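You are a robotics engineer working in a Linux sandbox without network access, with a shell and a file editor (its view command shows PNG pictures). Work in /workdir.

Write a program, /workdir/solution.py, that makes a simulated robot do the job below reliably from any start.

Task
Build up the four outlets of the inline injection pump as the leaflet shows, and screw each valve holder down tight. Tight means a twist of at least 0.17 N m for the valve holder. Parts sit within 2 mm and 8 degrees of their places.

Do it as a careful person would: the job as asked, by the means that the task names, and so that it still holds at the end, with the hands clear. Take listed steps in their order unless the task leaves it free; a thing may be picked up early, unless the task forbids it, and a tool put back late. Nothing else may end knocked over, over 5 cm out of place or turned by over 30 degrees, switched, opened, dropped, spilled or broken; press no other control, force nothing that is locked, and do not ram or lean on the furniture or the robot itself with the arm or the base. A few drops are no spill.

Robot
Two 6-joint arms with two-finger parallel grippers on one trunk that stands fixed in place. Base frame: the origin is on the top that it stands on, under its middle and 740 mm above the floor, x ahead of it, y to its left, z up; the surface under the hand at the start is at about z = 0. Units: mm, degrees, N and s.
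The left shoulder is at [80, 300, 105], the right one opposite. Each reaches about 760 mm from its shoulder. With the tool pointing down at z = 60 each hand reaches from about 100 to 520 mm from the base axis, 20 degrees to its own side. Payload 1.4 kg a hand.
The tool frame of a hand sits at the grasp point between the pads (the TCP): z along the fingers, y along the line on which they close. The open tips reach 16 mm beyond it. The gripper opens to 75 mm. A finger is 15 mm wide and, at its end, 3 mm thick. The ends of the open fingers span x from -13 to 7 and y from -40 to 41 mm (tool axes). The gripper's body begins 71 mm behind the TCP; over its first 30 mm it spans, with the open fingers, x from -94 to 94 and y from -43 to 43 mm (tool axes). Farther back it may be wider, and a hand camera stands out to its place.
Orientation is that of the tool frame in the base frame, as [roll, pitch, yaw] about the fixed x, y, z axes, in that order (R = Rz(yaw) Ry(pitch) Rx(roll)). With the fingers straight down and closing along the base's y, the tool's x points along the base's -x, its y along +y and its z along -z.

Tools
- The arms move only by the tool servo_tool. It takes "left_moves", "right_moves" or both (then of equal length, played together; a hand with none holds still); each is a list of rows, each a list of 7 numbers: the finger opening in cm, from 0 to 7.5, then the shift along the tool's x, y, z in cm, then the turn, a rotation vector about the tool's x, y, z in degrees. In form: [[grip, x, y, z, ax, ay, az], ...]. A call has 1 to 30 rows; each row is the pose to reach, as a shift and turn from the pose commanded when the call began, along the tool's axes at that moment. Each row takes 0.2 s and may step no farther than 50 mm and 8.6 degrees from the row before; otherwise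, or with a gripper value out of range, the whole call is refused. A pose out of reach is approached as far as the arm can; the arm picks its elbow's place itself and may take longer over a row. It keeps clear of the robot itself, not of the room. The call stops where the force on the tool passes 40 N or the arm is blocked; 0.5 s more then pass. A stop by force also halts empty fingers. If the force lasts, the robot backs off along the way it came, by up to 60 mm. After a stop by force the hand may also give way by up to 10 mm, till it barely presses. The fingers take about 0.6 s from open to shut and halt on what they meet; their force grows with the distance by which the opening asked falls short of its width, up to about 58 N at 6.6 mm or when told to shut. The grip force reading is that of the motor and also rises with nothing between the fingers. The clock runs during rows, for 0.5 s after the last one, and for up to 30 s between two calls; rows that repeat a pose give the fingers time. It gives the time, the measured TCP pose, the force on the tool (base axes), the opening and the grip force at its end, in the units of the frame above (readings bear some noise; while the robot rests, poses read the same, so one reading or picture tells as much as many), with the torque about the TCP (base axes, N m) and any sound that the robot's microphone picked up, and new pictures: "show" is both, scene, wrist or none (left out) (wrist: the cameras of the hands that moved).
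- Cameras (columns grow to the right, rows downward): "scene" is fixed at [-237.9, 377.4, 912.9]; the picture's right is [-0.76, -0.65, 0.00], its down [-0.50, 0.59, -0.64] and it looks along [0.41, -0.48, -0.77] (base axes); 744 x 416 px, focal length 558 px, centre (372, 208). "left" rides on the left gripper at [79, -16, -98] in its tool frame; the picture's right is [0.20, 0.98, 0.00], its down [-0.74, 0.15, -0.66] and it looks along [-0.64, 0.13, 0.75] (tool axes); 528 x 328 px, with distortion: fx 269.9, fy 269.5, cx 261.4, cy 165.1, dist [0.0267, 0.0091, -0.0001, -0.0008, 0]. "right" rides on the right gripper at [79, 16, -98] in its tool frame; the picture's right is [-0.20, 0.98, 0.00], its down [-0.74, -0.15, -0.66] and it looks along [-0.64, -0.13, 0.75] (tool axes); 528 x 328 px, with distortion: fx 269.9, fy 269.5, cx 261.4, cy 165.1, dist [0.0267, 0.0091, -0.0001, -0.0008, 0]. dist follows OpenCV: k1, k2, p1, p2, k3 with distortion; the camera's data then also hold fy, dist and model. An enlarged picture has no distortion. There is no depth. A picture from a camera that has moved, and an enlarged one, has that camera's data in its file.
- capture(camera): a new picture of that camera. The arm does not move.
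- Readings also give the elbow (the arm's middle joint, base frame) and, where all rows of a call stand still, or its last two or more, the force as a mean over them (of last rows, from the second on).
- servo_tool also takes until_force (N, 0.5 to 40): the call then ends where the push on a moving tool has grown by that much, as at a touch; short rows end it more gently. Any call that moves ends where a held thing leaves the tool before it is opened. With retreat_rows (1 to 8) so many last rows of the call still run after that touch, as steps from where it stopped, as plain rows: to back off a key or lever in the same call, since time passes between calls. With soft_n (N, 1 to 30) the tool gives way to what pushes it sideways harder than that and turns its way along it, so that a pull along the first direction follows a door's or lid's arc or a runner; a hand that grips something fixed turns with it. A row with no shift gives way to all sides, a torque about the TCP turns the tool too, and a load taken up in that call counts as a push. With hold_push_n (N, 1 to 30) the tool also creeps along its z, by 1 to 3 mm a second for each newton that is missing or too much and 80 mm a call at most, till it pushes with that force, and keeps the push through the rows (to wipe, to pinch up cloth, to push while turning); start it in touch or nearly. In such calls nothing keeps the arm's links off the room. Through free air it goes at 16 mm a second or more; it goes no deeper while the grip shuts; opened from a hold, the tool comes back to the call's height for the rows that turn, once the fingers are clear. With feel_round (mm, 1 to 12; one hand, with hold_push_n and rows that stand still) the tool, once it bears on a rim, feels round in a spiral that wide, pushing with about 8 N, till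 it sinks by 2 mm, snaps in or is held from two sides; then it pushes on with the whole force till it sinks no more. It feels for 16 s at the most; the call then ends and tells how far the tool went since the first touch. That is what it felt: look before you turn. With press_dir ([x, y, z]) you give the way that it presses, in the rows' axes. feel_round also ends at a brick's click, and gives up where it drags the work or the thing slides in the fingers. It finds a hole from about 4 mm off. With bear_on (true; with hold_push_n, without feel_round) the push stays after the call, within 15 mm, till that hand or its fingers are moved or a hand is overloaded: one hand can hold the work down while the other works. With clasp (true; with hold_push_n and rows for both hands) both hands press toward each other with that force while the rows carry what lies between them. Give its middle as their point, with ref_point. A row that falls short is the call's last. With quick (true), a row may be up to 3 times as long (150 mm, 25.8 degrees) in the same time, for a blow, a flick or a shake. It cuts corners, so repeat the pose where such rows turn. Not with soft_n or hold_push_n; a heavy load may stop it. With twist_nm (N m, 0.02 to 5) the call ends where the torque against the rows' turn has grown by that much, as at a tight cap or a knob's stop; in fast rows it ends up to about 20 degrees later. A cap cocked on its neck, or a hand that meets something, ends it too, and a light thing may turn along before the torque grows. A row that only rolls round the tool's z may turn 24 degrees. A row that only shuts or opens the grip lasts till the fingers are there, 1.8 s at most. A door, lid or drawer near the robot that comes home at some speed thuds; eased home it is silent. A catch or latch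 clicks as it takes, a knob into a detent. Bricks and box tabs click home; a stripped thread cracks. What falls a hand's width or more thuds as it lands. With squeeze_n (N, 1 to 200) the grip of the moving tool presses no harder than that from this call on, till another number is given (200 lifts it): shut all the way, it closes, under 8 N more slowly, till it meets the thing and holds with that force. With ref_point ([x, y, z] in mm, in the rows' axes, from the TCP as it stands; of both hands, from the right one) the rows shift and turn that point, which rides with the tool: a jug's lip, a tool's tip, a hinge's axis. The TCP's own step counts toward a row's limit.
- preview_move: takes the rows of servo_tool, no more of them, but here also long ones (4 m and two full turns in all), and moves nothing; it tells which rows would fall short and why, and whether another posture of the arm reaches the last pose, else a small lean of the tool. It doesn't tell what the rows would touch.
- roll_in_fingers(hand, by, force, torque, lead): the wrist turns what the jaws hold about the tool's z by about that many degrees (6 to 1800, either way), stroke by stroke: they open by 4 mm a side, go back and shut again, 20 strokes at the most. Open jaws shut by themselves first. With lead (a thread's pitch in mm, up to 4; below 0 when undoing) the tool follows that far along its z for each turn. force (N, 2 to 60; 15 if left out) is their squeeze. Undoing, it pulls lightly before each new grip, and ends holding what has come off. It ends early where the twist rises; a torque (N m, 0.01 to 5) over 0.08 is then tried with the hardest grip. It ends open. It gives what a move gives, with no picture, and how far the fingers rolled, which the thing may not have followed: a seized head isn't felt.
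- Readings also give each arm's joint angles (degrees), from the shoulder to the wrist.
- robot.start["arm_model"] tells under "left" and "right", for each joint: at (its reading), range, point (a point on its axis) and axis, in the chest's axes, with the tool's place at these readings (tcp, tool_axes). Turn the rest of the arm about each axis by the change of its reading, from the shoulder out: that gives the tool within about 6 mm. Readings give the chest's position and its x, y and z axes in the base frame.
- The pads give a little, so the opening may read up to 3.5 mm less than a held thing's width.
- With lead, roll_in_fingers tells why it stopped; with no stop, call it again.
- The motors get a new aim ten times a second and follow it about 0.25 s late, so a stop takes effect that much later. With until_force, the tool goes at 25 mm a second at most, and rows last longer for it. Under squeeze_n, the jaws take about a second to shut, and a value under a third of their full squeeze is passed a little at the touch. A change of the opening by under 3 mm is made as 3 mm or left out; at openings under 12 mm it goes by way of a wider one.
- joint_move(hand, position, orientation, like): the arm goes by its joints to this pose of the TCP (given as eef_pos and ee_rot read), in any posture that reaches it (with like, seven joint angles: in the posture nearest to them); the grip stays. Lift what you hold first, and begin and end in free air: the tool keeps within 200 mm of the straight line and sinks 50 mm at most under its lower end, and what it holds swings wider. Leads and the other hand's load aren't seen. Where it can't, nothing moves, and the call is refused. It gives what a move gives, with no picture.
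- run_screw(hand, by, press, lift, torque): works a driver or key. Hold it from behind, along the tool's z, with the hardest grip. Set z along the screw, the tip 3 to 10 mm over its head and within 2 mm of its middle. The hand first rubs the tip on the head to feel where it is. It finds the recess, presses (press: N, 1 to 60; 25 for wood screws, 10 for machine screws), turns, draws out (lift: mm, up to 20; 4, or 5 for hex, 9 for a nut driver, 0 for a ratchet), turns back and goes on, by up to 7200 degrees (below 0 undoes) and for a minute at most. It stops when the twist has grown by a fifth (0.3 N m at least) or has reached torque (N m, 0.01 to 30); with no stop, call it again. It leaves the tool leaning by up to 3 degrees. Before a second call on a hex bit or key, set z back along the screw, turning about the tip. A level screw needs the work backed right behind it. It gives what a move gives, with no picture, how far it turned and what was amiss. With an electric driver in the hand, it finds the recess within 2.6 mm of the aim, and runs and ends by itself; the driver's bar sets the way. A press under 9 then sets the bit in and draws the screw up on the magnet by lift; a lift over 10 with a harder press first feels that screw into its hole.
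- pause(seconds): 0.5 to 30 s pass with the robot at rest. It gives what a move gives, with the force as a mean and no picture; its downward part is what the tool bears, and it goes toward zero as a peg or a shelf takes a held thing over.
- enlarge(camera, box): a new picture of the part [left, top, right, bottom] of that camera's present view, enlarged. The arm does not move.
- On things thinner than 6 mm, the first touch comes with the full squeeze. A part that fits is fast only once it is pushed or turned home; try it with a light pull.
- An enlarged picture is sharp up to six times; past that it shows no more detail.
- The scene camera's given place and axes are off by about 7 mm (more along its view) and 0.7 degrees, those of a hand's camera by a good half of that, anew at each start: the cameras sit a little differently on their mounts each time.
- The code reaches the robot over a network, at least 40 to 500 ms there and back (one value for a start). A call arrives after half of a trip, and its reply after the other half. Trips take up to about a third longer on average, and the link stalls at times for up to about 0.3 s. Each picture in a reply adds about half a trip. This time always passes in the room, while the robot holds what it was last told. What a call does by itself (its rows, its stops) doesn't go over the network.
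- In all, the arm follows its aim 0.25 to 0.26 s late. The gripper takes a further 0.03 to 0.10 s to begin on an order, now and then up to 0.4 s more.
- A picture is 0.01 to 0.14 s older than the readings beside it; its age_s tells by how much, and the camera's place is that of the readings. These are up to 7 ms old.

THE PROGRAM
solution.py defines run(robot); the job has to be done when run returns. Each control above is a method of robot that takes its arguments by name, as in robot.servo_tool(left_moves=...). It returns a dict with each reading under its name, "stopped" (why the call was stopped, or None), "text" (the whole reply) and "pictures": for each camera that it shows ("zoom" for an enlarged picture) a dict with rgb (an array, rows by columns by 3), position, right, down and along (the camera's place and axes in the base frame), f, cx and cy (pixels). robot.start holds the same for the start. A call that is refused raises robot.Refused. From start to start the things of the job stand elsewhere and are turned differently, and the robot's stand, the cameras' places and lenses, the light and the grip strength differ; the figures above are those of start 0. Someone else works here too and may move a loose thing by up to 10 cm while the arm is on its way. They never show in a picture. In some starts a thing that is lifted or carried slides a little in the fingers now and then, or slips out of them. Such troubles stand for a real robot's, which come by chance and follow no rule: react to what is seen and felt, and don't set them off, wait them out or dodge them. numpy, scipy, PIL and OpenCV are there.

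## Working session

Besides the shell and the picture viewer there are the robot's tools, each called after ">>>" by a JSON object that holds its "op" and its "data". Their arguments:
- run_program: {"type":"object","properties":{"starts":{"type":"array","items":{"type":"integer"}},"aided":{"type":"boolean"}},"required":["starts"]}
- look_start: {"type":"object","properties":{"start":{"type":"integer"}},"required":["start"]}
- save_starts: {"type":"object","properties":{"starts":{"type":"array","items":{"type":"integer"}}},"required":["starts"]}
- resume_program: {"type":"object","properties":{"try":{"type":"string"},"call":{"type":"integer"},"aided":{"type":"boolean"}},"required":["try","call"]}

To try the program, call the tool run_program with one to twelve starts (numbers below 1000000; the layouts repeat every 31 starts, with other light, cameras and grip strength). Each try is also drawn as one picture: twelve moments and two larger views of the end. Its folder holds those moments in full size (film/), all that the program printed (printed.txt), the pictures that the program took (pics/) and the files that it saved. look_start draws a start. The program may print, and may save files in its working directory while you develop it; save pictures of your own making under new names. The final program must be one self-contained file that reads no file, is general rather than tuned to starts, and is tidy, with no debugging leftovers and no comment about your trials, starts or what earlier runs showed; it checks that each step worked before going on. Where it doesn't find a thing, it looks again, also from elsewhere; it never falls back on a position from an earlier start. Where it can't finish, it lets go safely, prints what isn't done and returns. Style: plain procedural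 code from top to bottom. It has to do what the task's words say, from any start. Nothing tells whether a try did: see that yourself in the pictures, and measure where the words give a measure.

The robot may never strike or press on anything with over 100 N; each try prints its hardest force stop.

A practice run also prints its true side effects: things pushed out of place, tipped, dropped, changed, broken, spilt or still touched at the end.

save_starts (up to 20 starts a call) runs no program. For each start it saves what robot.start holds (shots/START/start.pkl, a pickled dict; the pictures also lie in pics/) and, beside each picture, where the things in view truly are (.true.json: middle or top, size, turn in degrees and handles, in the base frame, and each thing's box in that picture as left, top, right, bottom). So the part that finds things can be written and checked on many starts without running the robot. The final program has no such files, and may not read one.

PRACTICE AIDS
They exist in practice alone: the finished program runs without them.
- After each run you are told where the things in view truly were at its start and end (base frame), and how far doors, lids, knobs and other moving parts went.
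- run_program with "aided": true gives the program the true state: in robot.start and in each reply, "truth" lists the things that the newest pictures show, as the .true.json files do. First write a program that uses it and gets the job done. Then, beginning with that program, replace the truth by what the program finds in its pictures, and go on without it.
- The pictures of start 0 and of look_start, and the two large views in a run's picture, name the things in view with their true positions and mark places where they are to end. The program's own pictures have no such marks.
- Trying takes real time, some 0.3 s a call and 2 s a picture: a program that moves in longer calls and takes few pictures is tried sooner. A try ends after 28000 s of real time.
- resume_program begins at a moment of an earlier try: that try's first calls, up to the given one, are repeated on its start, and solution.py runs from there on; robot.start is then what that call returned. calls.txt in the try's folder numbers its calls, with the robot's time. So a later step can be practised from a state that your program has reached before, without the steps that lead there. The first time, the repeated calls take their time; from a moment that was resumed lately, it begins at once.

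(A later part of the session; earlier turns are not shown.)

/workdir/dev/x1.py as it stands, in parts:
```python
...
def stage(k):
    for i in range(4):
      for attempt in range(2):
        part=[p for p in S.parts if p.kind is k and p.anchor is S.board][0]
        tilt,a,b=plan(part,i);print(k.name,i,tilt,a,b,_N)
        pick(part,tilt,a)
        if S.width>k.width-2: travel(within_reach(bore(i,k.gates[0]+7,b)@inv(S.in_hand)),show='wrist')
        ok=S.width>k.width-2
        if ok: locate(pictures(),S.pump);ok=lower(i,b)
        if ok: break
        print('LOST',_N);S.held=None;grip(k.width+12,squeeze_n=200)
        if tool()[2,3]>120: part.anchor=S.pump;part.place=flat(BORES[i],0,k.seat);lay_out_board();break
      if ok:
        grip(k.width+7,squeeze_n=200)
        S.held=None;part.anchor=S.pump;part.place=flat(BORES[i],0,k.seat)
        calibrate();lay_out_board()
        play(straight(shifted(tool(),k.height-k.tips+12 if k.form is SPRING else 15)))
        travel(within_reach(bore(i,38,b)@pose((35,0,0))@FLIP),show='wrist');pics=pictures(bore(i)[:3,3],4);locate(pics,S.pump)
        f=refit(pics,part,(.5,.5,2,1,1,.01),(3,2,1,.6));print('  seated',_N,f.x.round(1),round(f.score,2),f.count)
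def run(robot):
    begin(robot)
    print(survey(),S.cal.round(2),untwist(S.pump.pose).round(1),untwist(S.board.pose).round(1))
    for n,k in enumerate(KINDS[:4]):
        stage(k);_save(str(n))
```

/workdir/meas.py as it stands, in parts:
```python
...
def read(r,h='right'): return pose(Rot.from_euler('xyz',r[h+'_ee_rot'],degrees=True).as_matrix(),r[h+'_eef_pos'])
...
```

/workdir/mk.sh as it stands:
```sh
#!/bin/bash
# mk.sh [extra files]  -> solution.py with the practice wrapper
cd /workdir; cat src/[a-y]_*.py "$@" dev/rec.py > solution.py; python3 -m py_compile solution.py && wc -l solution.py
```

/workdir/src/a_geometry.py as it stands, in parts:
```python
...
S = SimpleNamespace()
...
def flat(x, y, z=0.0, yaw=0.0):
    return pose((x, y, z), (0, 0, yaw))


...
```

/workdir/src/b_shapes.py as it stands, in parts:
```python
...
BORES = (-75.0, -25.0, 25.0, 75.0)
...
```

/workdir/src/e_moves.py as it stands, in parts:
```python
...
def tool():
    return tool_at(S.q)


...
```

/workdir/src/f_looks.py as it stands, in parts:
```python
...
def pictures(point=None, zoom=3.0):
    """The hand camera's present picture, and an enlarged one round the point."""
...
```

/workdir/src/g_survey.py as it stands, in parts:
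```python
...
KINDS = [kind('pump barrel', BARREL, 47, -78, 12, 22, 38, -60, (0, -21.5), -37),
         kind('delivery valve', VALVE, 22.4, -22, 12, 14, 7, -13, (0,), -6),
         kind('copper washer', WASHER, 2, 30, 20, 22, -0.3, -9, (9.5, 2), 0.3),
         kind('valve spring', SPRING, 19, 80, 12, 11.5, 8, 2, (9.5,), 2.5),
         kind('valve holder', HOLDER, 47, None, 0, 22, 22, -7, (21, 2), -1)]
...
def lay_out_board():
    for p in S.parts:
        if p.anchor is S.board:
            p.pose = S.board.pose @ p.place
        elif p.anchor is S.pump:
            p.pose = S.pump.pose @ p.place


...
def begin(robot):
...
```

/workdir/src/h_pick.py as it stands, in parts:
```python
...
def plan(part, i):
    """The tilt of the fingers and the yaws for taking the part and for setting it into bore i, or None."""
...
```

```bash
cd /workdir && ls runs/010_start2 | head -30; wc runs/010_start2/printed.txt; cut -c1-200 runs/010_start2/printed.txt | head -150
```

```text
calls.txt
ck_0.pkl
ck_1.pkl
ck_2.pkl
ck_3.pkl
film
film.png
log.pkl
pics
printed.txt
solution.py
  166  2548 12686 runs/010_start2/printed.txt
True [-1.02  0.91 -0.3   1.24  0.8   0.83 -0.    0.04  0.24  0.39  0.03 -0.
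 -0.65  0.23 -0.03  0.13 -0.36 -0.09  0.01 -0.1  -1.33] [ 260.7 -544.7  126.     0.     0.    88.9] [ 306.5 -262.3   -0.5   -0.    -0.   -96.7]
pump barrel 0 12 130.0 180.0 [13]
  pick error [-1.27 -0.2   0.56 -0.07 -0.19  0.25]
  pick error [-0.14  0.31 -0.45  0.02 -0.08  0.08]
  in hand [ 0.02 -0.05 -0.54  0.01  0.01  0.05] 21.1 31.4
  25 z 2.5 err [-0.8 -1.4 -1.  -0.6  0.5  0. ] held [ 1.  -0.1 -0.4 -0.3 -0.1 -0. ] 0.73 0.88 [1.3, -0.9, -0.9] 21.1
  27 z -4.0 err [-0.3 -1.2 -0.7 -0.3  0.2  0. ] held [ 0.2  0.   0.  -0.1  1.2 -0. ] 0.72 0.85 [1.1, -1.4, 0.1] 21.1
  29 z -19.0 err [ 0.4 -0.3  0.2  0.2 -0.1 -0. ] held [-0.3  0.1  0.5 -0.1  1.2 -0. ] 0.72 0.88 [0.3, -1.7, -0.1] 21.1
  31 z -25.5 err [ 0.5 -0.2  1.4  0.1  0.1 -0. ] held [-0.1  0.1  0.4 -0.1  1.   0. ] 0.73 0.88 [0.2, -0.5, 0.6] 21.1
  34 z -25.5 err [-0.4 -0.   0.7 -0.   0.2  0.1] held [-0.3  0.1  0.5 -0.   1.1 -0. ] 0.77 0.86 [2.1, -2.7, 0.0] 21.1
  36 z -37.0 err [-0.2  0.2  1.1 -0.   0.2  0. ] held [0.  0.1 0.2 0.1 1.  0. ] 0.77 0.85 [0.3, -1.2, 3.9] 21.1
  seated [40] [-0.2 -0.1 -0.6 -0.1 -0.4 -0. ] 0.77 54
pump barrel 1 8 120.0 180.0 [40]
  pick error [-0.01 -0.36  0.67  0.51  0.07 -0.3 ]
  in hand [ 0.21  0.51  0.7   0.73 -0.35 -0.23] 21.1 29.7
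  50 z 2.5 err [ 0.5  2.1 -0.5 -0.1  0.1  0. ] held [ 1.  -0.2 -0.7  0.   0.2  0. ] 0.69 0.89 [-0.2, 0.7, -1.7] 21.1
  52 z -4.0 err [-1.5  0.4 -0.9 -0.3  0.6  0.1] held [-0.1  0.   0.1  0.1  0.7  0. ] 0.68 0.88 [-0.1, -0.5, -1.3] 21.1
  54 z -19.0 err [ 1.4  0.5  0.6  0.1 -0.3 -0.3] held [-0.1  0.1  0.3  0.1  1.8 -0. ] 0.72 0.9 [0.7, 0.8, -1.3] 21.1
  56 z -25.5 err [ 0.2 -0.4 -0.7 -0.1  0.  -0.3] held [-0.3  0.1  0.4  0.1  2.1 -0. ] 0.72 0.89 [1.6, -1.5, 0.0] 21.1
  58 z -37.0 err [ 0.9 -0.   1.8  0.2 -0.4  0. ] held [-0.2  0.1  0.3  0.2  1.9 -0. ] 0.77 0.87 [0.7, -1.0, 3.5] 21.1
  seated [62] [-0.3 -0.1 -1.8 -0.1 -1.1 -0. ] 0.84 46
pump barrel 2 8 120.0 170.0 [62]
  pick error [-1.07 -0.18  0.41  0.11 -0.15 -0.24]
  pick error [ 0.27 -0.19  0.85 -0.04 -0.08 -0.03]
  pick error [-0.08  0.16 -0.34  0.09  0.14  0.06]
  in hand [ 0.45  0.01 -0.45  0.1  -0.53  0.05] 21.1 31.2
  76 z 2.5 err [-0.5 -0.8 -1.  -0.5  0.4 -0.2] held [ 1.2 -0.1 -0.9 -0.1  0.3  0. ] 0.78 0.92 [-1.0, 0.0, -0.5] 21.1
  78 z -4.0 err [-0.  -0.3  0.7 -0.3  0.3 -0.2] held [-0.1  0.1  0.1  0.1  2.3  0. ] 0.72 0.91 [0.2, -1.2, 0.4] 21.1
  80 z -19.0 err [ 0.7  0.6 -0.7  0.1 -0.4  0.2] held [-0.1  0.1  0.3  0.   1.9  0. ] 0.72 0.93 [0.3, 0.2, -1.8] 21.1
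  82 z -25.5 err [ 0.1  0.2  0.4  0.  -0.1  0.1] held [-0.3  0.1  0.4  0.2  1.7  0. ] 0.74 0.92 [0.2, -0.9, -0.9] 21.1
  84 z -37.0 err [ 0.1 -0.2  0.4  0.  -0.1  0.1] held [ 0.1  0.1  0.1 -0.   1.5 -0. ] 0.77 0.91 [1.1, -2.1, 1.4] 21.1
  seated [88] [-0.3 -0.  -1.7 -0.3 -1.1 -0. ] 0.88 44
pump barrel 3 8 100.0 170.0 [88]
  pick error [-0.28 -1.31  0.81  0.39 -0.01 -0.08]
  pick error [-0.62 -0.37  0.86  0.03 -0.24  0.02]
  pick error [ 0.49  0.11 -0.73 -0.09  0.06  0.24]
  pick error [-0.23  0.53 -0.16  0.11 -0.19 -0.33]
  in hand [-0.13  0.04  0.13  0.13 -0.06 -0.18] 21.1 30.9
  104 z 2.5 err [ 0.2 -1.  -0.1 -0.4 -0.2  0.1] held [ 1.2 -0.3 -0.9 -0.4 -0.3  0. ] 0.78 0.88 [0.5, -0.1, -1.4] 21.1
  106 z -4.0 err [ 0.3 -0.8  0.3 -0.1 -0.1  0. ] held [-0.   0.   0.2 -0.3  1.8  0. ] 0.68 0.9 [0.8, -0.3, -0.4] 21.1
  108 z -19.0 err [-0.1  0.6 -0.2  0.   0.1 -0.1] held [-0.2  0.1  0.4 -0.3  1.7  0. ] 0.75 0.87 [-0.4, 0.8, -1.4] 21.1
  110 z -25.5 err [-0.3  0.2 -0.2 -0.1  0.2 -0.2] held [-0.3  0.1  0.6 -0.3  1.4  0. ] 0.77 0.86 [0.5, -1.3, -0.6] 21.1
  112 z -37.0 err [-0.   0.1  1.   0.2 -0.1  0.1] held [ 0.   0.1  0.2 -0.2  1.3 -0. ] 0.74 0.83 [0.4, -1.5, 1.0] 21.1
  seated [116] [-0.1 -0.1 -2.6 -0.3 -0.6 -0. ] 0.85 60
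CHECKPOINT 0 116
delivery valve 0 0 120.0 110.0 [116]
  pick error [ 0.72 -0.95  1.1   0.04 -0.08 -0.33]
  pick error [-0.   -0.04  1.17  0.19  0.14  0.13]
  pick error [-0.7  -0.27 -0.85 -0.07 -0.22  0.19]
  pick error [-0.01  0.26 -0.45 -0.09  0.18 -0.23]
  in hand [-0.75 -0.01 -0.48 -0.19  0.33 -0.27] 12.5 31.6
  133 z 2.5 err [-0.7 -0.7 -0.6 -0.4 -0.4 -0. ] held [0.  0.2 0.1 0.4 1.2 0. ] 0.44 0.82 [0.1, 0.7, -0.7] 12.5
  135 z -4.0 err [-0.5  0.2 -1.7 -0.4 -0.4 -0.1] held [ 0.5 -0.  -0.4  0.1  0.3  0. ] 0.3 0.78 [0.9, -0.9, 0.3] 12.5
  137 z -6.0 err [ 0.1 -0.3  0.1  0.2  0.2  0.1] held [ 0.4 -0.  -0.4  0.   0.6  0. ] 0.31 0.8 [1.2, -2.2, 0.9] 12.5
  seated [141] [ 0.1  0.1 -1.4 -0.5  0.1 -0. ] 0.84 146
delivery valve 1 0 110.0 120.0 [141]
  pick error [-0.71  0.78  1.04 -0.18 -0.09 -0.14]
  pick error [-1.3   0.02 -0.13 -0.16  0.12  0.02]
  pick error [ 0.67 -0.28 -0.15  0.03 -0.16  0.06]
  in hand [ 0.57  0.04  0.07 -0.03  0.47  0.12] 12.9 28.1
  157 z 2.5 err [ 0.4 -0.1 -1.3 -0.  -0.3 -0.1] held [-0.2 -0.2 -0.  -0.1  0.9  0. ] 0.35 0.84 [0.5, -1.5, 1.1] 12.9
  159 z -4.0 err [ 0.3  0.   0.3  0.  -0.2 -0.1] held [-1.1  0.   0.4  0.1  2.2 -0. ] 0.46 0.84 [-0.4, -0.4, -1.1] 12.9
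  161 z -6.0 err [ 0.2  0.1 -0.7  0.  -0.  -0.2] held [ 0.3 -0.1 -0.4  0.1  0.1  0. ] 0.44 0.83 [0.8, -1.6, 0.6] 12.9
  seated [165] [-0.1  0.1 -0.4 -0.4 -0.1 -0. ] 0.87 140
delivery valve 2 0 110.0 120.0 [165]
  pick error [-1.06 -0.39  1.19  0.14 -0.12 -0.05]
  pick error [-0.35 -0.37 -0.29 -0.06  0.02  0.07]
  in hand [-0.42 -0.01 -0.06 -0.13  0.29  0.13] 12.5 28.2
  178 z 2.5 err [ 1.   1.2  0.7  0.5  0.  -0.2] held [-0.2 -0.1 -0.1 -0.2  0.7 -0. ] 0.5 0.86 [0.3, 0.8, -1.8] 12.5
  180 z -4.0 err [ 0.3 -0.2  0.5 -0.1  0.2  0. ] held [-0.2 -0.1 -0.  -0.4  0.9 -0. ] 0.5 0.86 [0.8, -1.0, 0.9] 12.5
  182 z -6.0 err [-0.1 -0.2  0.5  0.  -0.   0.1] held [ 0.3 -0.1 -0.3 -0.   0.   0. ] 0.31 0.76 [-0.5, -1.0, 1.1] 12.5
  seated [186] [-0.2  0.2 -0.2 -0.3 -0.1  0. ] 0.88 138
delivery valve 3 0 170.0 130.0 [186]
  pick error [-1.39  0.06  1.59 -0.08 -0.26 -0.19]
  pick error [ 0.41 -0.71  0.25 -0.07 -0.01 -0.04]
  pick error [-0.4  -0.13 -0.28  0.1  -0.05  0.25]
  in hand [-0.2   0.    0.25 -0.07  0.43  0.45] 12.5 31.5
  202 z 2.5 err [-0.3  1.5 -0.1  0.3  0.2 -0.4] held [-0.  -0.2 -0.2 -0.4  0.3  0. ] 0.43 0.84 [-0.7, 0.2, -0.1] 12.5
  204 z -4.0 err [-0.1 -0.4  0.7 -0.   0.2  0.2] held [-0.1 -0.  -0.1 -0.3  0.5  0. ] 0.37 0.84 [0.4, -0.8, 0.2] 12.5
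  206 z -6.0 err [ 0.1 -0.   0.4  0.1 -0.   0.2] held [ 0.3 -0.1 -0.3 -0.1 -0.1 -0. ] 0.34 0.84 [-0.3, 0.9, -0.1] 12.5
  seated [210] [-0.2  0.1 -0.6 -0.3 -0.   0. ] 0.87 142
CHECKPOINT 1 210
copper washer 0 0 150.0 100.0 [210]
  pick error [-0.61 -0.62  0.81 -0.25  0.29 -0.16]
  pick error [ 0.66 -0.74  0.54  0.13  0.18 -0.17]
  pick error [-0.65  0.49 -0.24 -0.14 -0.14  0.05]
  pick error [-0.06 -0.3   0.13  0.04 -0.12  0.11]
  in hand [-0.03  0.02  0.01  0.18  0.29  0.12] 20.5 30.6
  228 z 12.0 err [ 0.1 -0.2 -1.1  0.3 -0.1 -0.1] held [ 0.4 -0.1 -0.8  0.1  0.9 -0. ] 0.81 0.79 [0.7, 0.3, 0.7] 20.5
  230 z 5.5 err [-0.2  0.5  0.8  0.3 -0.2 -0.1] held [ 0.4 -0.2 -0.7  0.3  1.4  0. ] 0.82 0.78 [-0.3, -0.6, 0.7] 20.5
  232 z 4.5 err [ 0.1  0.2 -0.1 -0.3 -0.1  0.3] held [ 0.3 -0.1 -0.6  0.2  0.8  0. ] 0.86 0.8 [0.8, -0.5, -0.9] 20.5
  234 z 0.3 err [ 0.3 -0.4  1.3 -0.2  0.1 -0.1] held [-0.2 -0.3  0.   0.3  0.4 -0. ] 0.83 0.78 [-0.3, -0.2, 5.4] 20.5
  237 z 0.3 err [ 0.4 -0.7  1.3 -0.2  0.  -0.1] held [-0.2 -0.3 -0.   0.4  0.3 -0. ] 0.84 0.78 [1.0, -1.0, 5.9] 20.5
  240 z 0.3 err [ 0.5 -0.8  1.3 -0.1  0.1 -0.1] held [-0.2 -0.3 -0.   0.2  0.6 -0. ] 0.84 0.78 [0.4, -1.5, 3.7] 20.5
  243 z 0.3 err [ 0.8 -0.7  1.4 -0.2 -0.3 -0. ] held [-0.1 -0.3 -0.1  0.3  1.   0. ] 0.82 0.78 [0.1, -0.1, 3.1] 20.5
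  246 z 0.3 err [-0.1 -1.   1.3 -0.3 -0.  -0. ] held [ 0.3 -0.2 -0.6  0.   0.7 -0. ] 0.84 0.77 [0.8, -1.0, 4.5] 20.5
  seated [251] [ 0.6  0.5 -0.3 -0.2 -0.  -0. ] 0.86 54
copper washer 1 0 150.0 120.0 [251]
  pick error [-0.   -0.97  0.75 -0.37 -0.28 -0.09]
  pick error [-0.36  0.69 -0.18 -0.23  0.08  0.14]
  in hand [-0.94  0.02 -0.12 -0.04 -0.04 -0.04] 20.5 32.3
  265 z 12.0 err [-1.  -0.9 -0.1 -0.2 -0.1 -0.1] held [ 0.3 -0.1 -0.6 -0.2  1.   0. ] 0.86 0.85 [1.1, -1.2, -0.1] 20.5
  267 z 5.5 err [-0.7  0.3  0.7 -0.1 -0.1 -0.1] held [ 0.4 -0.1 -0.6  0.2  1.5 -0. ] 0.86 0.84 [-0.6, 0.6, -0.6] 20.5
  269 z 4.5 err [ 0.1  0.4 -1.5 -0.   0.1  0.2] held [ 0.3 -0.1 -0.6  0.2  0.6 -0. ] 0.87 0.84 [0.8, -0.8, 0.4] 20.5
  271 z 0.3 err [ 0.2 -0.5  0.9  0.1  0.1  0.2] held [-0.3 -0.1 -0.2  0.4 -0.8  0. ] 0.85 0.83 [0.3, -1.0, 1.7] 20.5
  seated [275] [ 0.4 -0.   0.1 -0.2 -0.7 -0. ] 0.88 84
copper washer 2 0 150.0 120.0 [275]
  pick error [-1.06 -0.24  1.22  0.33 -0.14 -0.19]
  pick error [-0.16 -0.14  1.37 -0.07  0.02 -0.01]
  pick error [-0.14  0.23 -0.16  0.11 -0.02  0.03]
  in hand [-0.24  0.01 -0.42  0.23  0.14  0.02] 20.5 31.1
  291 z 12.0 err [-0.3  1.5  0.2  0.4  0.2 -0.4] held [ 0.4 -0.1 -0.9 -0.1  1.  -0. ] 0.84 0.86 [-0.8, -0.2, -0.2] 20.5
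  293 z 5.5 err [ 0.  -1.4 -0.1 -0.2  0.1 -0.1] held [ 0.3 -0.1 -0.6  0.1  1.  -0. ] 0.87 0.86 [0.9, -0.6, 0.7] 20.5
  295 z 4.5 err [ 0.   0.5 -0.5 -0.1 -0.2  0.1] held [ 0.3 -0.1 -0.6  0.3  0.6  0. ] 0.85 0.86 [-1.1, 0.9, -1.4] 20.5
  297 z 0.3 err [ 0.4  0.1  0.6  0.1 -0.2  0.1] held [ 0.2 -0.1 -0.6  0.   0.2  0. ] 0.89 0.85 [0.0, -0.7, 3.5] 20.5
  seated [301] [-0.2  0.3 -0.9 -0.1 -0.3 -0. ] 0.9 78
copper washer 3 0 170.0 130.0 [301]
  pick error [-0.06 -0.58  0.82  0.16  0.18  0.14]
  pick error [-1.61 -0.05 -0.29  0.2  -0.03 -0.2 ]
  pick error [ 0.71  0.5   0.51 -0.36  0.02  0.06]
  pick error [-0.34 -0.89 -0.3   0.22  0.03  0.11]
  in hand [-0.12 -0.01 -0.03  0.29 -0.01  0.04] 20.8 31.5
  319 z 12.0 err [ 0.3  0.4 -0.3 -0.1 -0.1 -0.2] held [ 0.3 -0.  -0.6 -0.2 -0.1  0. ] 0.86 0.83 [0.2, -0.3, 0.2] 20.8
  321 z 5.5 err [ 0.3 -0.   0.5 -0.2 -0.1 -0.2] held [ 0.2 -0.1 -0.4  0.3  0.9  0. ] 0.84 0.87 [0.6, 0.0, 0.4] 20.8
  323 z 4.5 err [-0.3  1.8 -0.1  0.4  0.2  0.2] held [ 0.3 -0.1 -0.6  0.1  0.1 -0. ] 0.82 0.86 [0.4, 0.5, -1.3] 20.8
  325 z 0.3 err [ 0.  -0.7  1.2  0.1  0.2  0.2] held [ 0.2 -0.  -0.4  0.2 -0.4 -0. ] 0.87 0.86 [-0.5, -0.4, 3.5] 20.8
  seated [329] [ 0.2  0.2 -0.7  0.2 -0.3 -0. ] 0.89 84
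CHECKPOINT 2 329
valve spring 0 8 80.0 170.0 [329]
  pick error [-1.17  0.1   0.57  0.13 -0.06 -0.02]
  pick error [ 0.98  0.31  0.32 -0.02 -0.11  0.07]
  pick error [-0.51 -0.2  -0.62  0.09 -0.15 -0.19]
  in hand [-0.81 -0.11 -0.45  0.05  0.01 -0.41] 10.9 27.8
  343 z 12.0 err [-0.7 -0.2  1.3 -0.4 -0.  -0.3] held [ 0.5  0.1 -0.5 -0.2  1.7  0. ] 0.55 0.92 [0.2, 0.8, -1.1] 10.9
  345 z 5.5 err [ 0.4 -0.2 -0.2 -0.1  0.1 -0.1] held [ 0.4  0.1 -0.4 -0.1  1.7  0. ] 0.58 0.81 [0.1, -1.5, 0.3] 10.6
  347 z 2.5 err [-0.1 -0.3  0.2  0.  -0.2 -0.1] held [-0.3  0.3 -0.1 -0.1  3.1  0. ] 0.73 0.91 [-0.3, 1.4, -1.3] 10.6
  seated [351] [ 0.4  0.1 -0.3 -0.3  0.  -0. ] 0.71 150
valve spring 1 0 90.0 120.0 [351]
  pick error [-0.89  1.31  0.19 -0.29  0.41  0.04]
  pick error [ 0.18 -0.29  0.48  0.05  0.27 -0.02]
  in hand [ 0.19  0.33  1.37 -0.04 -0.09 -0.05] 10.9 35.4
  363 z 12.0 err [-0.3 -0.   0.4 -0.2 -0.1 -0. ] held [ 0.5 -0.1 -0.5 -0.3  1.7 -0. ] 0.57 0.88 [-0.1, 0.0, -0.2] 10.9
  365 z 5.5 err [-0.2 -0.4 -0.5 -0.1 -0.1 -0.1] held [ 0.2  0.1 -0.5 -0.4  2.3  0. ] 0.48 0.87 [0.4, -1.0, 2.1] 10.9
  367 z 2.5 err [-0.1  0.2  0.4 -0.  -0.1 -0. ] held [-0.1 -0.1 -0.2 -0.6  3.6 -0. ] 0.64 0.87 [-0.5, 0.0, 0.4] 10.9
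  seated [371] [ 0.5 -0.2 -1.6 -1.9 -0.7 -0. ] 0.67 112
valve spring 2 0 90.0 120.0 [371]
  pick error [-0.85 -0.03 -0.09 -0.19  0.3  -0.25]
  pick error [-0.09 -0.21  0.38  0.06  0.23  0.12]
  in hand [ 0.29  0.37  1.16 -0.13 -0.08  0.07] 10.9 35.4
```

```bash
cd /workdir && tail -18 runs/010_start2/printed.txt | cut -c1-200; tail -5 runs/010_start2/calls.txt; ls runs/010_start2/film; cat show_truth.py; cat t1.py; cat mont.py
```

```text
  pick error [-0.09 -0.21  0.38  0.06  0.23  0.12]
  in hand [ 0.29  0.37  1.16 -0.13 -0.08  0.07] 10.9 35.4
  385 z 12.0 err [-0.7  0.3 -2.  -0.5 -0.1 -0.1] held [ 0.4  0.1 -0.5 -0.8  0.8 -0. ] 0.45 0.86 [0.6, -0.2, 1.2] 10.9
  387 z 5.5 err [-0.4 -0.2 -1.1 -0.2 -0.1 -0.1] held [ 0.1  0.2 -0.4 -0.3  2.5  0. ] 0.47 0.86 [0.5, -0.9, 0.8] 10.9
  389 z 2.5 err [-0.3 -0.1  0.1  0.4 -0.   0.2] held [-0.1  0.2 -0.1 -0.5  2.2  0. ] 0.57 0.86 [0.5, -1.9, 1.9] 10.9
  seated [393] [ 0.9  0.3 -2.3 -2.5 -1.5  0. ] 0.7 110
valve spring 3 0 30.0 130.0 [393]
  pick error [-0.95  1.    0.36  0.22 -0.01  0.08]
  pick error [-0.22 -1.22  1.28  0.16  0.06  0.21]
  pick error [-1.54  0.44 -0.76 -0.06 -0.18  0.1 ]
  pick error [ 1.31 -0.51  1.22  0.19  0.29 -0.07]
  in hand [ 2.98 -0.29  0.06  0.54 -0.21 -0.09] 10.6 29.3
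  409 z 12.0 err [ 0.3 -0.6 -0.3 -0.1  0.1 -0.2] held [ 0.2  0.  -0.2  0.2  1.5  0. ] 0.57 0.82 [0.8, -0.1, 0.0] 10.6
  411 z 5.5 err [ 0.4 -0.6  0.4 -0.   0.1  0. ] held [ 0.1 -0.1 -0.2  0.1  1.5  0. ] 0.47 0.83 [-1.3, -0.2, 1.9] 10.6
  413 z 2.5 err [ 0.6 -0.1  0.6 -0.1 -0.1  0. ] held [-0.2  0.   0.1  0.4  1.7  0. ] 0.46 0.86 [-0.5, -0.4, 0.5] 10.6
  seated [417] [ 0.6  0.2 -0.9 -1.9 -1.4  0. ] 0.69 146
CHECKPOINT 3 417
calls 417 pics 333 real s 654 cpu 67
413 689.0 s enlarge
414 690.4 s servo_tool
415 691.7 s servo_tool
416 693.3 s servo_tool
417 693.5 s enlarge
00_0s.png
01_32s.png
02_68s.png
03_93s.png
04_124s.png
05_165s.png
06_221s.png
07_289s.png
08_367s.png
09_457s.png
10_572s.png
11_694s.png
import json,pickle,sys,numpy as np
for s in range(16):
    st=pickle.load(open(f'shots/{s}/start.pkl','rb'))
    t=json.load(open(f'shots/{s}/pics/000_scene.true.json'))
    p=st['pictures']['scene']
    print(s,'L',st['left_eef_pos'],'R',st['right_eef_pos'],'cam',np.round(p['position']),round(p['f']),p['rgb'].shape, st['chest position'], st['arm_model']['right']['point'][0])
    names={}
    for th in t['things']: names.setdefault(th['name'],[]).append(th)
    for n,l in names.items(): print('    ',n,[tuple(int(v) for v in x['centre']) for x in l],l[0]['size'],l[0]['yaw'],l[0]['foot_top_z'])
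    for c in ['left','right']:
        t=json.load(open(f'shots/{s}/pics/000_{c}.true.json'))
        if t['things']: print('   ',c,[(x['name'],x['centre']) for x in t['things']])
import pickle,time,json
exec(''.join(open('src/'+f).read() for f in ['a_geometry.py','b_shapes.py','c_vision.py']))
from mont import mont
def draw(pic,things,others=[],s=2,im=None,col=(255,0,255)):
    if im is None: im=cv2.resize(pic.rgb,None,fx=s,fy=s,interpolation=cv2.INTER_CUBIC)
    p,w=seen_edges(pic,things,others)
    for u in (project(pic,p)+.5)*s-.5: cv2.circle(im,(int(u[0]*16),int(u[1]*16)),12,col,-1,cv2.LINE_AA,4)
    return im
if __name__=='__main__':
  ims=[]
  for n in range(16):
    st=pickle.load(open('shots/%d/start.pkl'%n,'rb'));pic=prepare(st['pictures']['scene']);t=time.time();out=[];im=None
    for form,z in((PUMP,PUMP_TOP),(BOARD,0)):
        r=sweep([pic],form,z,(280,-200),(240,520),3,np.arange(0,360,4.),3)
        out.append([(round(float(s),2),*np.round([T[0,3],T[1,3],yaw_of(T)]).tolist()) for s,T in r[:2]])
        im=draw(pic,[(r[0][1],form)],s=1,im=im)
    print(n,out,round(time.time()-t,1));ims.append(im)
  mont(ims,'/tmp/m1.png',4,.65)
import sys
from PIL import Image
def mont(files,out,cols,scale=1.0):
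    ims=[Image.open(f).convert('RGB') if isinstance(f,str) else Image.fromarray(f) for f in files]
    ims=[i.resize((int(i.width*scale),int(i.height*scale)),Image.LANCZOS) for i in ims]
    w=max(i.width for i in ims);h=max(i.height for i in ims)
    rows=(len(ims)+cols-1)//cols
    M=Image.new('RGB',(w*cols,h*rows))
    for k,i in enumerate(ims): M.paste(i,((k%cols)*w,(k//cols)*h))
    M.save(out)
if __name__=='__main__':
    mont(sys.argv[4:],sys.argv[1],int(sys.argv[2]),float(sys.argv[3]))
```

View /workdir/runs/010_start2/film.png

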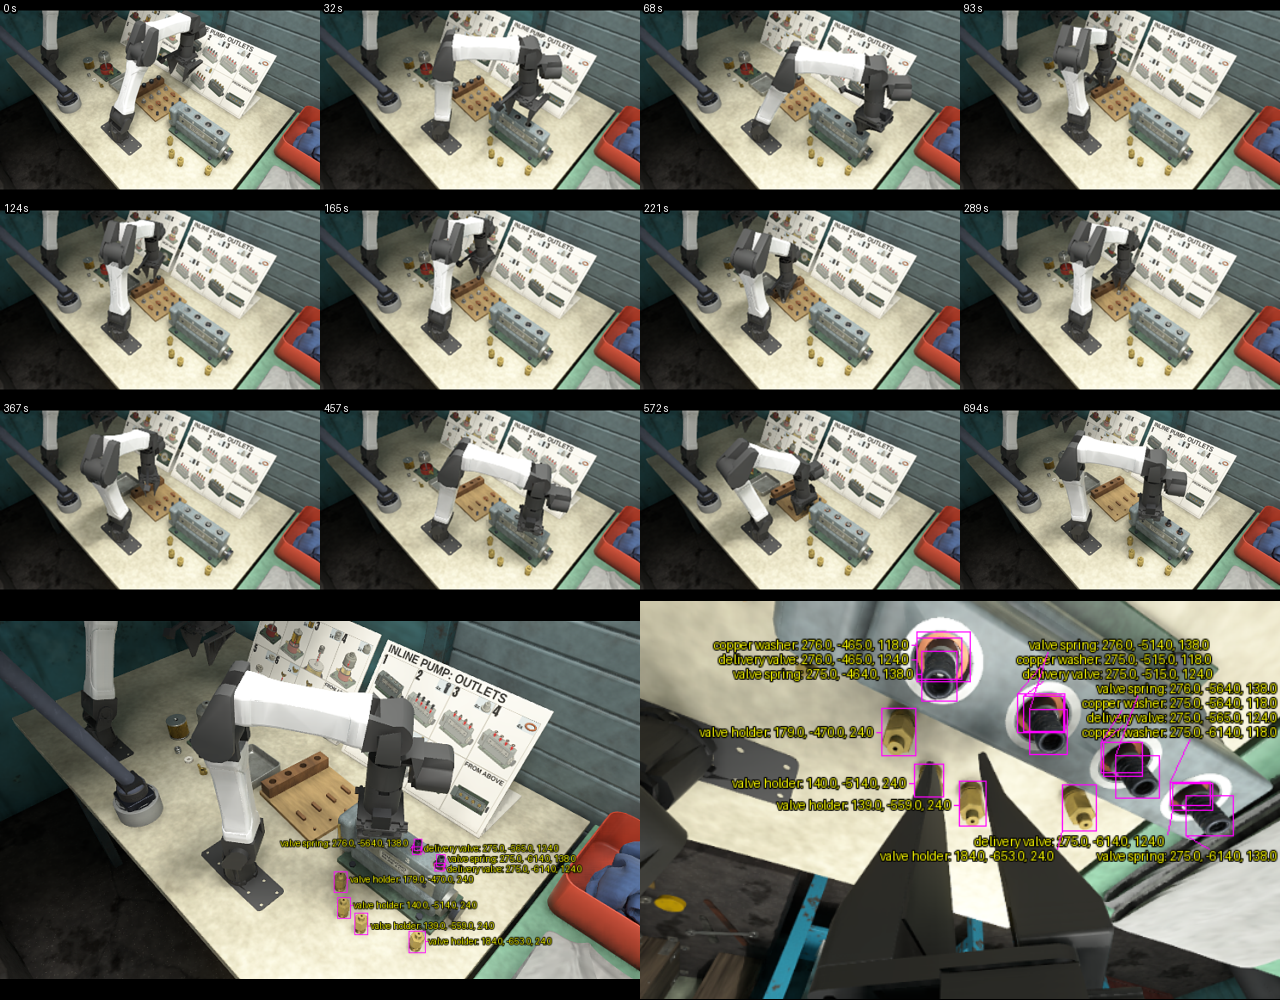

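```bash
cd /workdir && python3 - <<'E'
s=open('dev/x1.py').read()
s=s.replace("        part=[p for p in S.parts if p.kind is k and p.anchor is S.board][0]\n","        left=[p for p in S.parts if p.kind is k and p.anchor is S.board]\n        if not left: return\n        part=left[0]\n")
s=s.replace("        if tool()[2,3]>120: part.anchor=S.pump;part.place=flat(BORES[i],0,k.seat);lay_out_board();break\n","        S.robot.capture(camera='scene');pictures();part.anchor=None;part.pose=flat(2000,0);break\n")
s=s.replace("tilt,a,b=plan(part,i);print","pl=plan(part,i)\n        if pl is None: print('NOPLAN',k.name,i);part.anchor=None;ok=False;break\n        tilt,a,b=pl;print")
s=s.replace("def run(robot):\n    begin(robot)\n","def run(robot):\n    global print\n    import builtins\n    out=open('detail.txt','w')\n    def print(*a):\n        builtins.print(*a,file=out,flush=True)\n        if not str(a[0]).startswith('  ') and not any(a[0]==k.name for k in KINDS): builtins.print(*a)\n    begin(robot)\n")
open('dev/x1.py','w').write(s)
E
./mk.sh dev/x1.py
```

```text
1027 solution.py
```

>>> {"op": "run_program", "data": {"starts": [1,4,5,7]}}

```text
start 1: the program ran to its end; ended at 420 s after 267 calls; force stops 0; side effects: none; picture: runs/011_start1/film.png
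truly, at the start (base frame, mm): pump barrel middle [289.0, -177.0, 36.0], turned -87.0 degrees; delivery valve middle [292.0, -233.0, 23.0], turned -87.0 degrees; copper washer middle [294.0, -285.0, 21.0], turned -87.0 degrees; valve spring middle [297.0, -335.0, 22.0], turned -87.0 degrees; pump barrel middle [334.0, -175.0, 36.0], turned -87.0 degrees; delivery valve middle [337.0, -231.0, 23.0], turned -87.0 degrees; copper washer middle [339.0, -283.0, 21.0], turned -87.0 degrees; valve spring middle [342.0, -333.0, 22.0], turned -87.0 degrees; pump barrel middle [379.0, -173.0, 36.0], turned -87.0 degrees; delivery valve middle [382.0, -229.0, 23.0], turned -87.0 degrees; copper washer middle [384.0, -280.0, 21.0], turned -87.0 degrees; valve spring middle [387.0, -330.0, 22.0], turned -87.0 degrees; pump barrel middle [424.0, -170.0, 36.0], turned -87.0 degrees; delivery valve middle [427.0, -226.0, 23.0], turned -87.0 degrees; copper washer middle [429.0, -278.0, 21.0], turned -87.0 degrees; valve spring middle [432.0, -328.0, 22.0], turned -87.0 degrees
truly, at the end (base frame, mm): delivery valve middle [275.0, -465.0, 124.0], turned -107.0 degrees; valve spring middle [331.0, -351.0, 22.0], turned -58.0 degrees; pump barrel middle [275.0, -515.0, 89.0], turned -137.0 degrees; delivery valve middle [368.0, -290.0, 20.0], turned -74.0 degrees; copper washer middle [357.0, -278.0, 13.0], turned -59.0 degrees; valve spring middle [370.0, -327.0, 22.0], turned -59.0 degrees; delivery valve middle [275.0, -565.0, 124.0], turned -120.0 degrees; copper washer middle [382.0, -261.0, 21.0], turned -59.0 degrees; valve spring middle [408.0, -304.0, 22.0], turned -59.0 degrees; delivery valve middle [275.0, -615.0, 124.0], turned -169.0 degrees; copper washer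 middle [426.0, -246.0, 18.0], turned -62.0 degrees; valve spring middle [446.0, -280.0, 22.0], turned -58.0 degrees; valve holder middle [175.0, -421.0, 24.0], turned -111.0 degrees; valve holder middle [138.0, -556.0, 24.0], turned -122.0 degrees; valve holder middle [189.0, -538.0, 24.0], turned -95.0 degrees; valve holder middle [268.0, -708.0, 24.0], turned -113.0 degrees
True [-0.31  0.43 -0.03 -1.63  0.49  1.15 -0.    0.03  0.05  0.34  0.03  0.
 -0.72  0.01  0.09 -0.08  0.12  0.02 -0.24 -0.07 -1.  ] [ 278.9 -541.7  126.    -0.    -0.   -91. ] [ 364.9 -253.9   -0.4    0.     0.   -88. ]
CHECKPOINT 0 123
LOST [161]
CHECKPOINT 1 212
LOST [263]
Traceback (most recent call last):
  File "solution.py", line 1009, in run
    try: _run(_Rec(robot))
         ~~~~^^^^^^^^^^^^^
  File "solution.py", line 988, in run
    stage(k);_save(str(n))
    ~~~~~^^^
  File "solution.py", line 964, in stage
    pick(part,tilt,a)
    ~~~~^^^^^^^^^^^^^
  File "solution.py", line 915, in pick
    S.sightings.append(found.sighting)
                       ^^^^^^^^^^^^^^
AttributeError: 'types.SimpleNamespace' object has no attribute 'sighting'

calls 267 pics 221 real s 462 cpu 44

start 4: the program ran to its end; ended at 691 s after 416 calls; force stops 0; side effects: none; picture: runs/011_start4/film.png
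truly, at the start (base frame, mm): pump barrel middle [317.0, -184.0, 36.0], turned -109.0 degrees; delivery valve middle [299.0, -237.0, 23.0], turned -109.0 degrees; copper washer middle [282.0, -286.0, 21.0], turned -109.0 degrees; valve spring middle [266.0, -333.0, 22.0], turned -109.0 degrees; pump barrel middle [360.0, -198.0, 36.0], turned -109.0 degrees; delivery valve middle [342.0, -251.0, 23.0], turned -109.0 degrees; copper washer middle [325.0, -300.0, 21.0], turned -109.0 degrees; pump barrel middle [402.0, -212.0, 36.0], turned -109.0 degrees; delivery valve middle [384.0, -265.0, 23.0], turned -109.0 degrees; copper washer middle [368.0, -315.0, 21.0], turned -109.0 degrees; valve spring middle [351.0, -362.0, 22.0], turned -109.0 degrees; pump barrel middle [445.0, -227.0, 36.0], turned -109.0 degrees; delivery valve middle [427.0, -280.0, 23.0], turned -109.0 degrees; copper washer middle [410.0, -329.0, 21.0], turned -109.0 degrees; valve spring middle [394.0, -377.0, 22.0], turned -109.0 degrees; valve holder middle [114.0, -523.0, 24.0], turned -74.0 degrees
truly, at the end (base frame, mm): delivery valve middle [275.0, -465.0, 124.0], turned -134.0 degrees; valve spring middle [274.0, -464.0, 138.0], turned -122.0 degrees; copper washer middle [275.0, -515.0, 125.0], turned -160.0 degrees; valve spring middle [275.0, -515.0, 138.0], turned -164.0 degrees; delivery valve middle [274.0, -565.0, 124.0], turned -131.0 degrees; copper washer middle [274.0, -565.0, 118.0], turned -151.0 degrees; valve spring middle [274.0, -565.0, 138.0], turned -61.0 degrees; delivery valve middle [274.0, -615.0, 124.0], turned -120.0 degrees; copper washer middle [274.0, -614.0, 118.0], turned -99.0 degrees; valve spring middle [274.0, -615.0, 138.0], turned -111.0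 degrees; valve holder middle [114.0, -523.0, 24.0], turned -74.0 degrees; valve holder middle [159.0, -461.0, 24.0], turned -123.0 degrees; valve holder middle [165.0, -512.0, 24.0], turned -107.0 degrees; valve holder middle [183.0, -556.0, 24.0], turned -88.0 degrees; filter lid middle [325.0, 190.0, 29.0], turned -90.0 degrees; yellow filter element middle [225.0, 190.0, 25.0], turned -90.0 degrees
True [-0.32  0.96 -0.72  1.33 -0.09  0.22  0.    0.05  0.16  0.44  0.01  0.
 -0.59  0.08 -0.11 -0.27 -0.14 -0.03  0.   -0.01 -1.14] [ 267.4 -542.1  126.1   -0.    -0.   -90.5] [ 348.3 -280.3   -0.6   -0.    -0.  -109.3]
CHECKPOINT 0 112
CHECKPOINT 1 203
CHECKPOINT 2 334
CHECKPOINT 3 416
calls 416 pics 337 real s 787 cpu 55

start 5: the program ran to its end; ended at 486 s after 367 calls; force stops 7, the hardest at 46 N; side effects: none; picture: runs/011_start5/film.png
truly, at the start (base frame, mm): pump barrel middle [268.0, -156.0, 36.0], turned -94.0 degrees; delivery valve middle [264.0, -212.0, 23.0], turned -94.0 degrees; copper washer middle [261.0, -264.0, 21.0], turned -94.0 degrees; pump barrel middle [313.0, -159.0, 36.0], turned -94.0 degrees; delivery valve middle [309.0, -215.0, 23.0], turned -94.0 degrees; copper washer middle [305.0, -267.0, 21.0], turned -94.0 degrees; valve spring middle [302.0, -317.0, 22.0], turned -94.0 degrees; pump barrel middle [357.0, -162.0, 36.0], turned -94.0 degrees; delivery valve middle [354.0, -218.0, 23.0], turned -94.0 degrees; copper washer middle [350.0, -270.0, 21.0], turned -94.0 degrees; valve spring middle [347.0, -320.0, 22.0], turned -94.0 degrees; pump barrel middle [402.0, -165.0, 36.0], turned -94.0 degrees; delivery valve middle [399.0, -221.0, 23.0], turned -94.0 degrees; copper washer middle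 [395.0, -273.0, 21.0], turned -94.0 degrees; valve spring middle [392.0, -323.0, 22.0], turned -94.0 degrees; valve holder middle [84.0, -492.0, 24.0], turned -80.0 degrees
truly, at the end (base frame, mm): pump barrel middle [214.0, -425.0, 134.0], turned -48.0 degrees; delivery valve middle [211.0, -356.0, 118.0], turned 128.0 degrees; copper washer middle [142.0, -439.0, 1.0], turned 55.0 degrees; delivery valve middle [225.0, -465.0, 124.0], turned -120.0 degrees; valve spring middle [302.0, -317.0, 22.0], turned -94.0 degrees; delivery valve middle [225.0, -515.0, 124.0], turned -119.0 degrees; copper washer middle [225.0, -515.0, 118.0], turned -159.0 degrees; valve spring middle [347.0, -320.0, 22.0], turned -94.0 degrees; pump barrel middle [225.0, -565.0, 89.0], turned -134.0 degrees; delivery valve middle [349.0, -530.0, 11.0], turned -178.0 degrees; copper washer middle [225.0, -565.0, 114.0], turned -170.0 degrees; valve spring middle [392.0, -323.0, 22.0], turned -94.0 degrees; valve holder middle [84.0, -492.0, 24.0], turned -80.0 degrees; valve holder middle [111.0, -432.0, 24.0], turned -89.0 degrees; valve holder middle [136.0, -480.0, 24.0], turned -106.0 degrees; valve holder middle [101.0, -610.0, 24.0], turned -108.0 degrees
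True [-0.25 -0.01 -0.49 -2.72 -0.9   2.56 -0.    0.07  0.08  0.35  0.03 -0.
 -0.86 -0.06  0.16  0.33  0.07  0.09 -0.35 -0.06 -0.74] [ 236.8 -486.4  126.    -0.    -0.   -90.1] [ 340.5 -235.5   -0.4   -0.    -0.   -93.9]
CHECKPOINT 0 130
LOST [207]
CHECKPOINT 1 210
CHECKPOINT 2 366
Traceback (most recent call last):
  File "solution.py", line 1009, in run
    try: _run(_Rec(robot))
         ~~~~^^^^^^^^^^^^^
  File "solution.py", line 988, in run
    stage(k);_save(str(n))
    ~~~~~^^^
  File "solution.py", line 964, in stage
    pick(part,tilt,a)
    ~~~~^^^^^^^^^^^^^
  File "solution.py", line 915, in pick
    S.sightings.append(found.sighting)
                       ^^^^^^^^^^^^^^
AttributeError: 'types.SimpleNamespace' object has no attribute 'sighting'

calls 367 pics 290 real s 618 cpu 52

start 7: the program ran to its end; ended at 541 s after 398 calls; force stops 0; side effects: none; picture: runs/011_start7/film.png
truly, at the start (base frame, mm): pump barrel middle [303.0, -186.0, 36.0], turned -99.0 degrees; delivery valve middle [294.0, -241.0, 23.0], turned -99.0 degrees; copper washer middle [285.0, -292.0, 21.0], turned -99.0 degrees; valve spring middle [277.0, -342.0, 22.0], turned -99.0 degrees; pump barrel middle [347.0, -193.0, 36.0], turned -99.0 degrees; delivery valve middle [338.0, -248.0, 23.0], turned -99.0 degrees; copper washer middle [330.0, -299.0, 21.0], turned -99.0 degrees; valve spring middle [322.0, -349.0, 22.0], turned -99.0 degrees; pump barrel middle [391.0, -200.0, 36.0], turned -99.0 degrees; delivery valve middle [383.0, -255.0, 23.0], turned -99.0 degrees; copper washer middle [374.0, -307.0, 21.0], turned -99.0 degrees; valve spring middle [366.0, -356.0, 22.0], turned -99.0 degrees; pump barrel middle [436.0, -207.0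, 36.0], turned -99.0 degrees; delivery valve middle [427.0, -262.0, 23.0], turned -99.0 degrees; copper washer middle [419.0, -314.0, 21.0], turned -99.0 degrees; valve spring middle [411.0, -363.0, 22.0], turned -99.0 degrees
truly, at the end (base frame, mm): delivery valve middle [275.0, -465.0, 124.0], turned -120.0 degrees; valve spring middle [274.0, -466.0, 138.0], turned -164.0 degrees; valve spring middle [275.0, -515.0, 129.0], turned -139.0 degrees; pump barrel middle [275.0, -565.0, 89.0], turned -119.0 degrees; delivery valve middle [367.0, -252.0, 23.0], turned -106.0 degrees; copper washer middle [274.0, -565.0, 114.0], turned -158.0 degrees; valve spring middle [272.0, -565.0, 123.0], turned -83.0 degrees; pump barrel middle [393.0, -275.0, 22.0], turned 168.0 degrees; delivery valve middle [275.0, -615.0, 115.0], turned 173.0 degrees; copper washer middle [275.0, -615.0, 109.0], turned 172.0 degrees; valve spring middle [275.0, -615.0, 129.0], turned -100.0 degrees; valve holder middle [137.0, -480.0, 24.0], turned -89.0 degrees; valve holder middle [185.0, -489.0, 24.0], turned -89.0 degrees; valve holder middle [189.0, -551.0, 24.0], turned -87.0 degrees; valve holder middle [116.0, -588.0, 24.0], turned -100.0 degrees; filter lid middle [325.0, 190.0, 29.0], turned -90.0 degrees
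True [-0.33  0.09 -0.14 -2.13 -0.76  1.75  0.    0.06  0.11  0.31 -0.03 -0.
 -0.69  0.16 -0.01 -0.1   0.07 -0.03 -0.26 -0.22 -0.84] [ 282.1 -538.5  125.8   -0.    -0.   -90. ] [ 3.632e+02 -2.721e+02 -2.000e-01 -0.000e+00 -0.000e+00 -9.920e+01]
LOST [53]
LOST [107]
CHECKPOINT 0 110
LOST [163]
CHECKPOINT 1 184
CHECKPOINT 2 312
CHECKPOINT 3 398
calls 398 pics 324 real s 650 cpu 57
```

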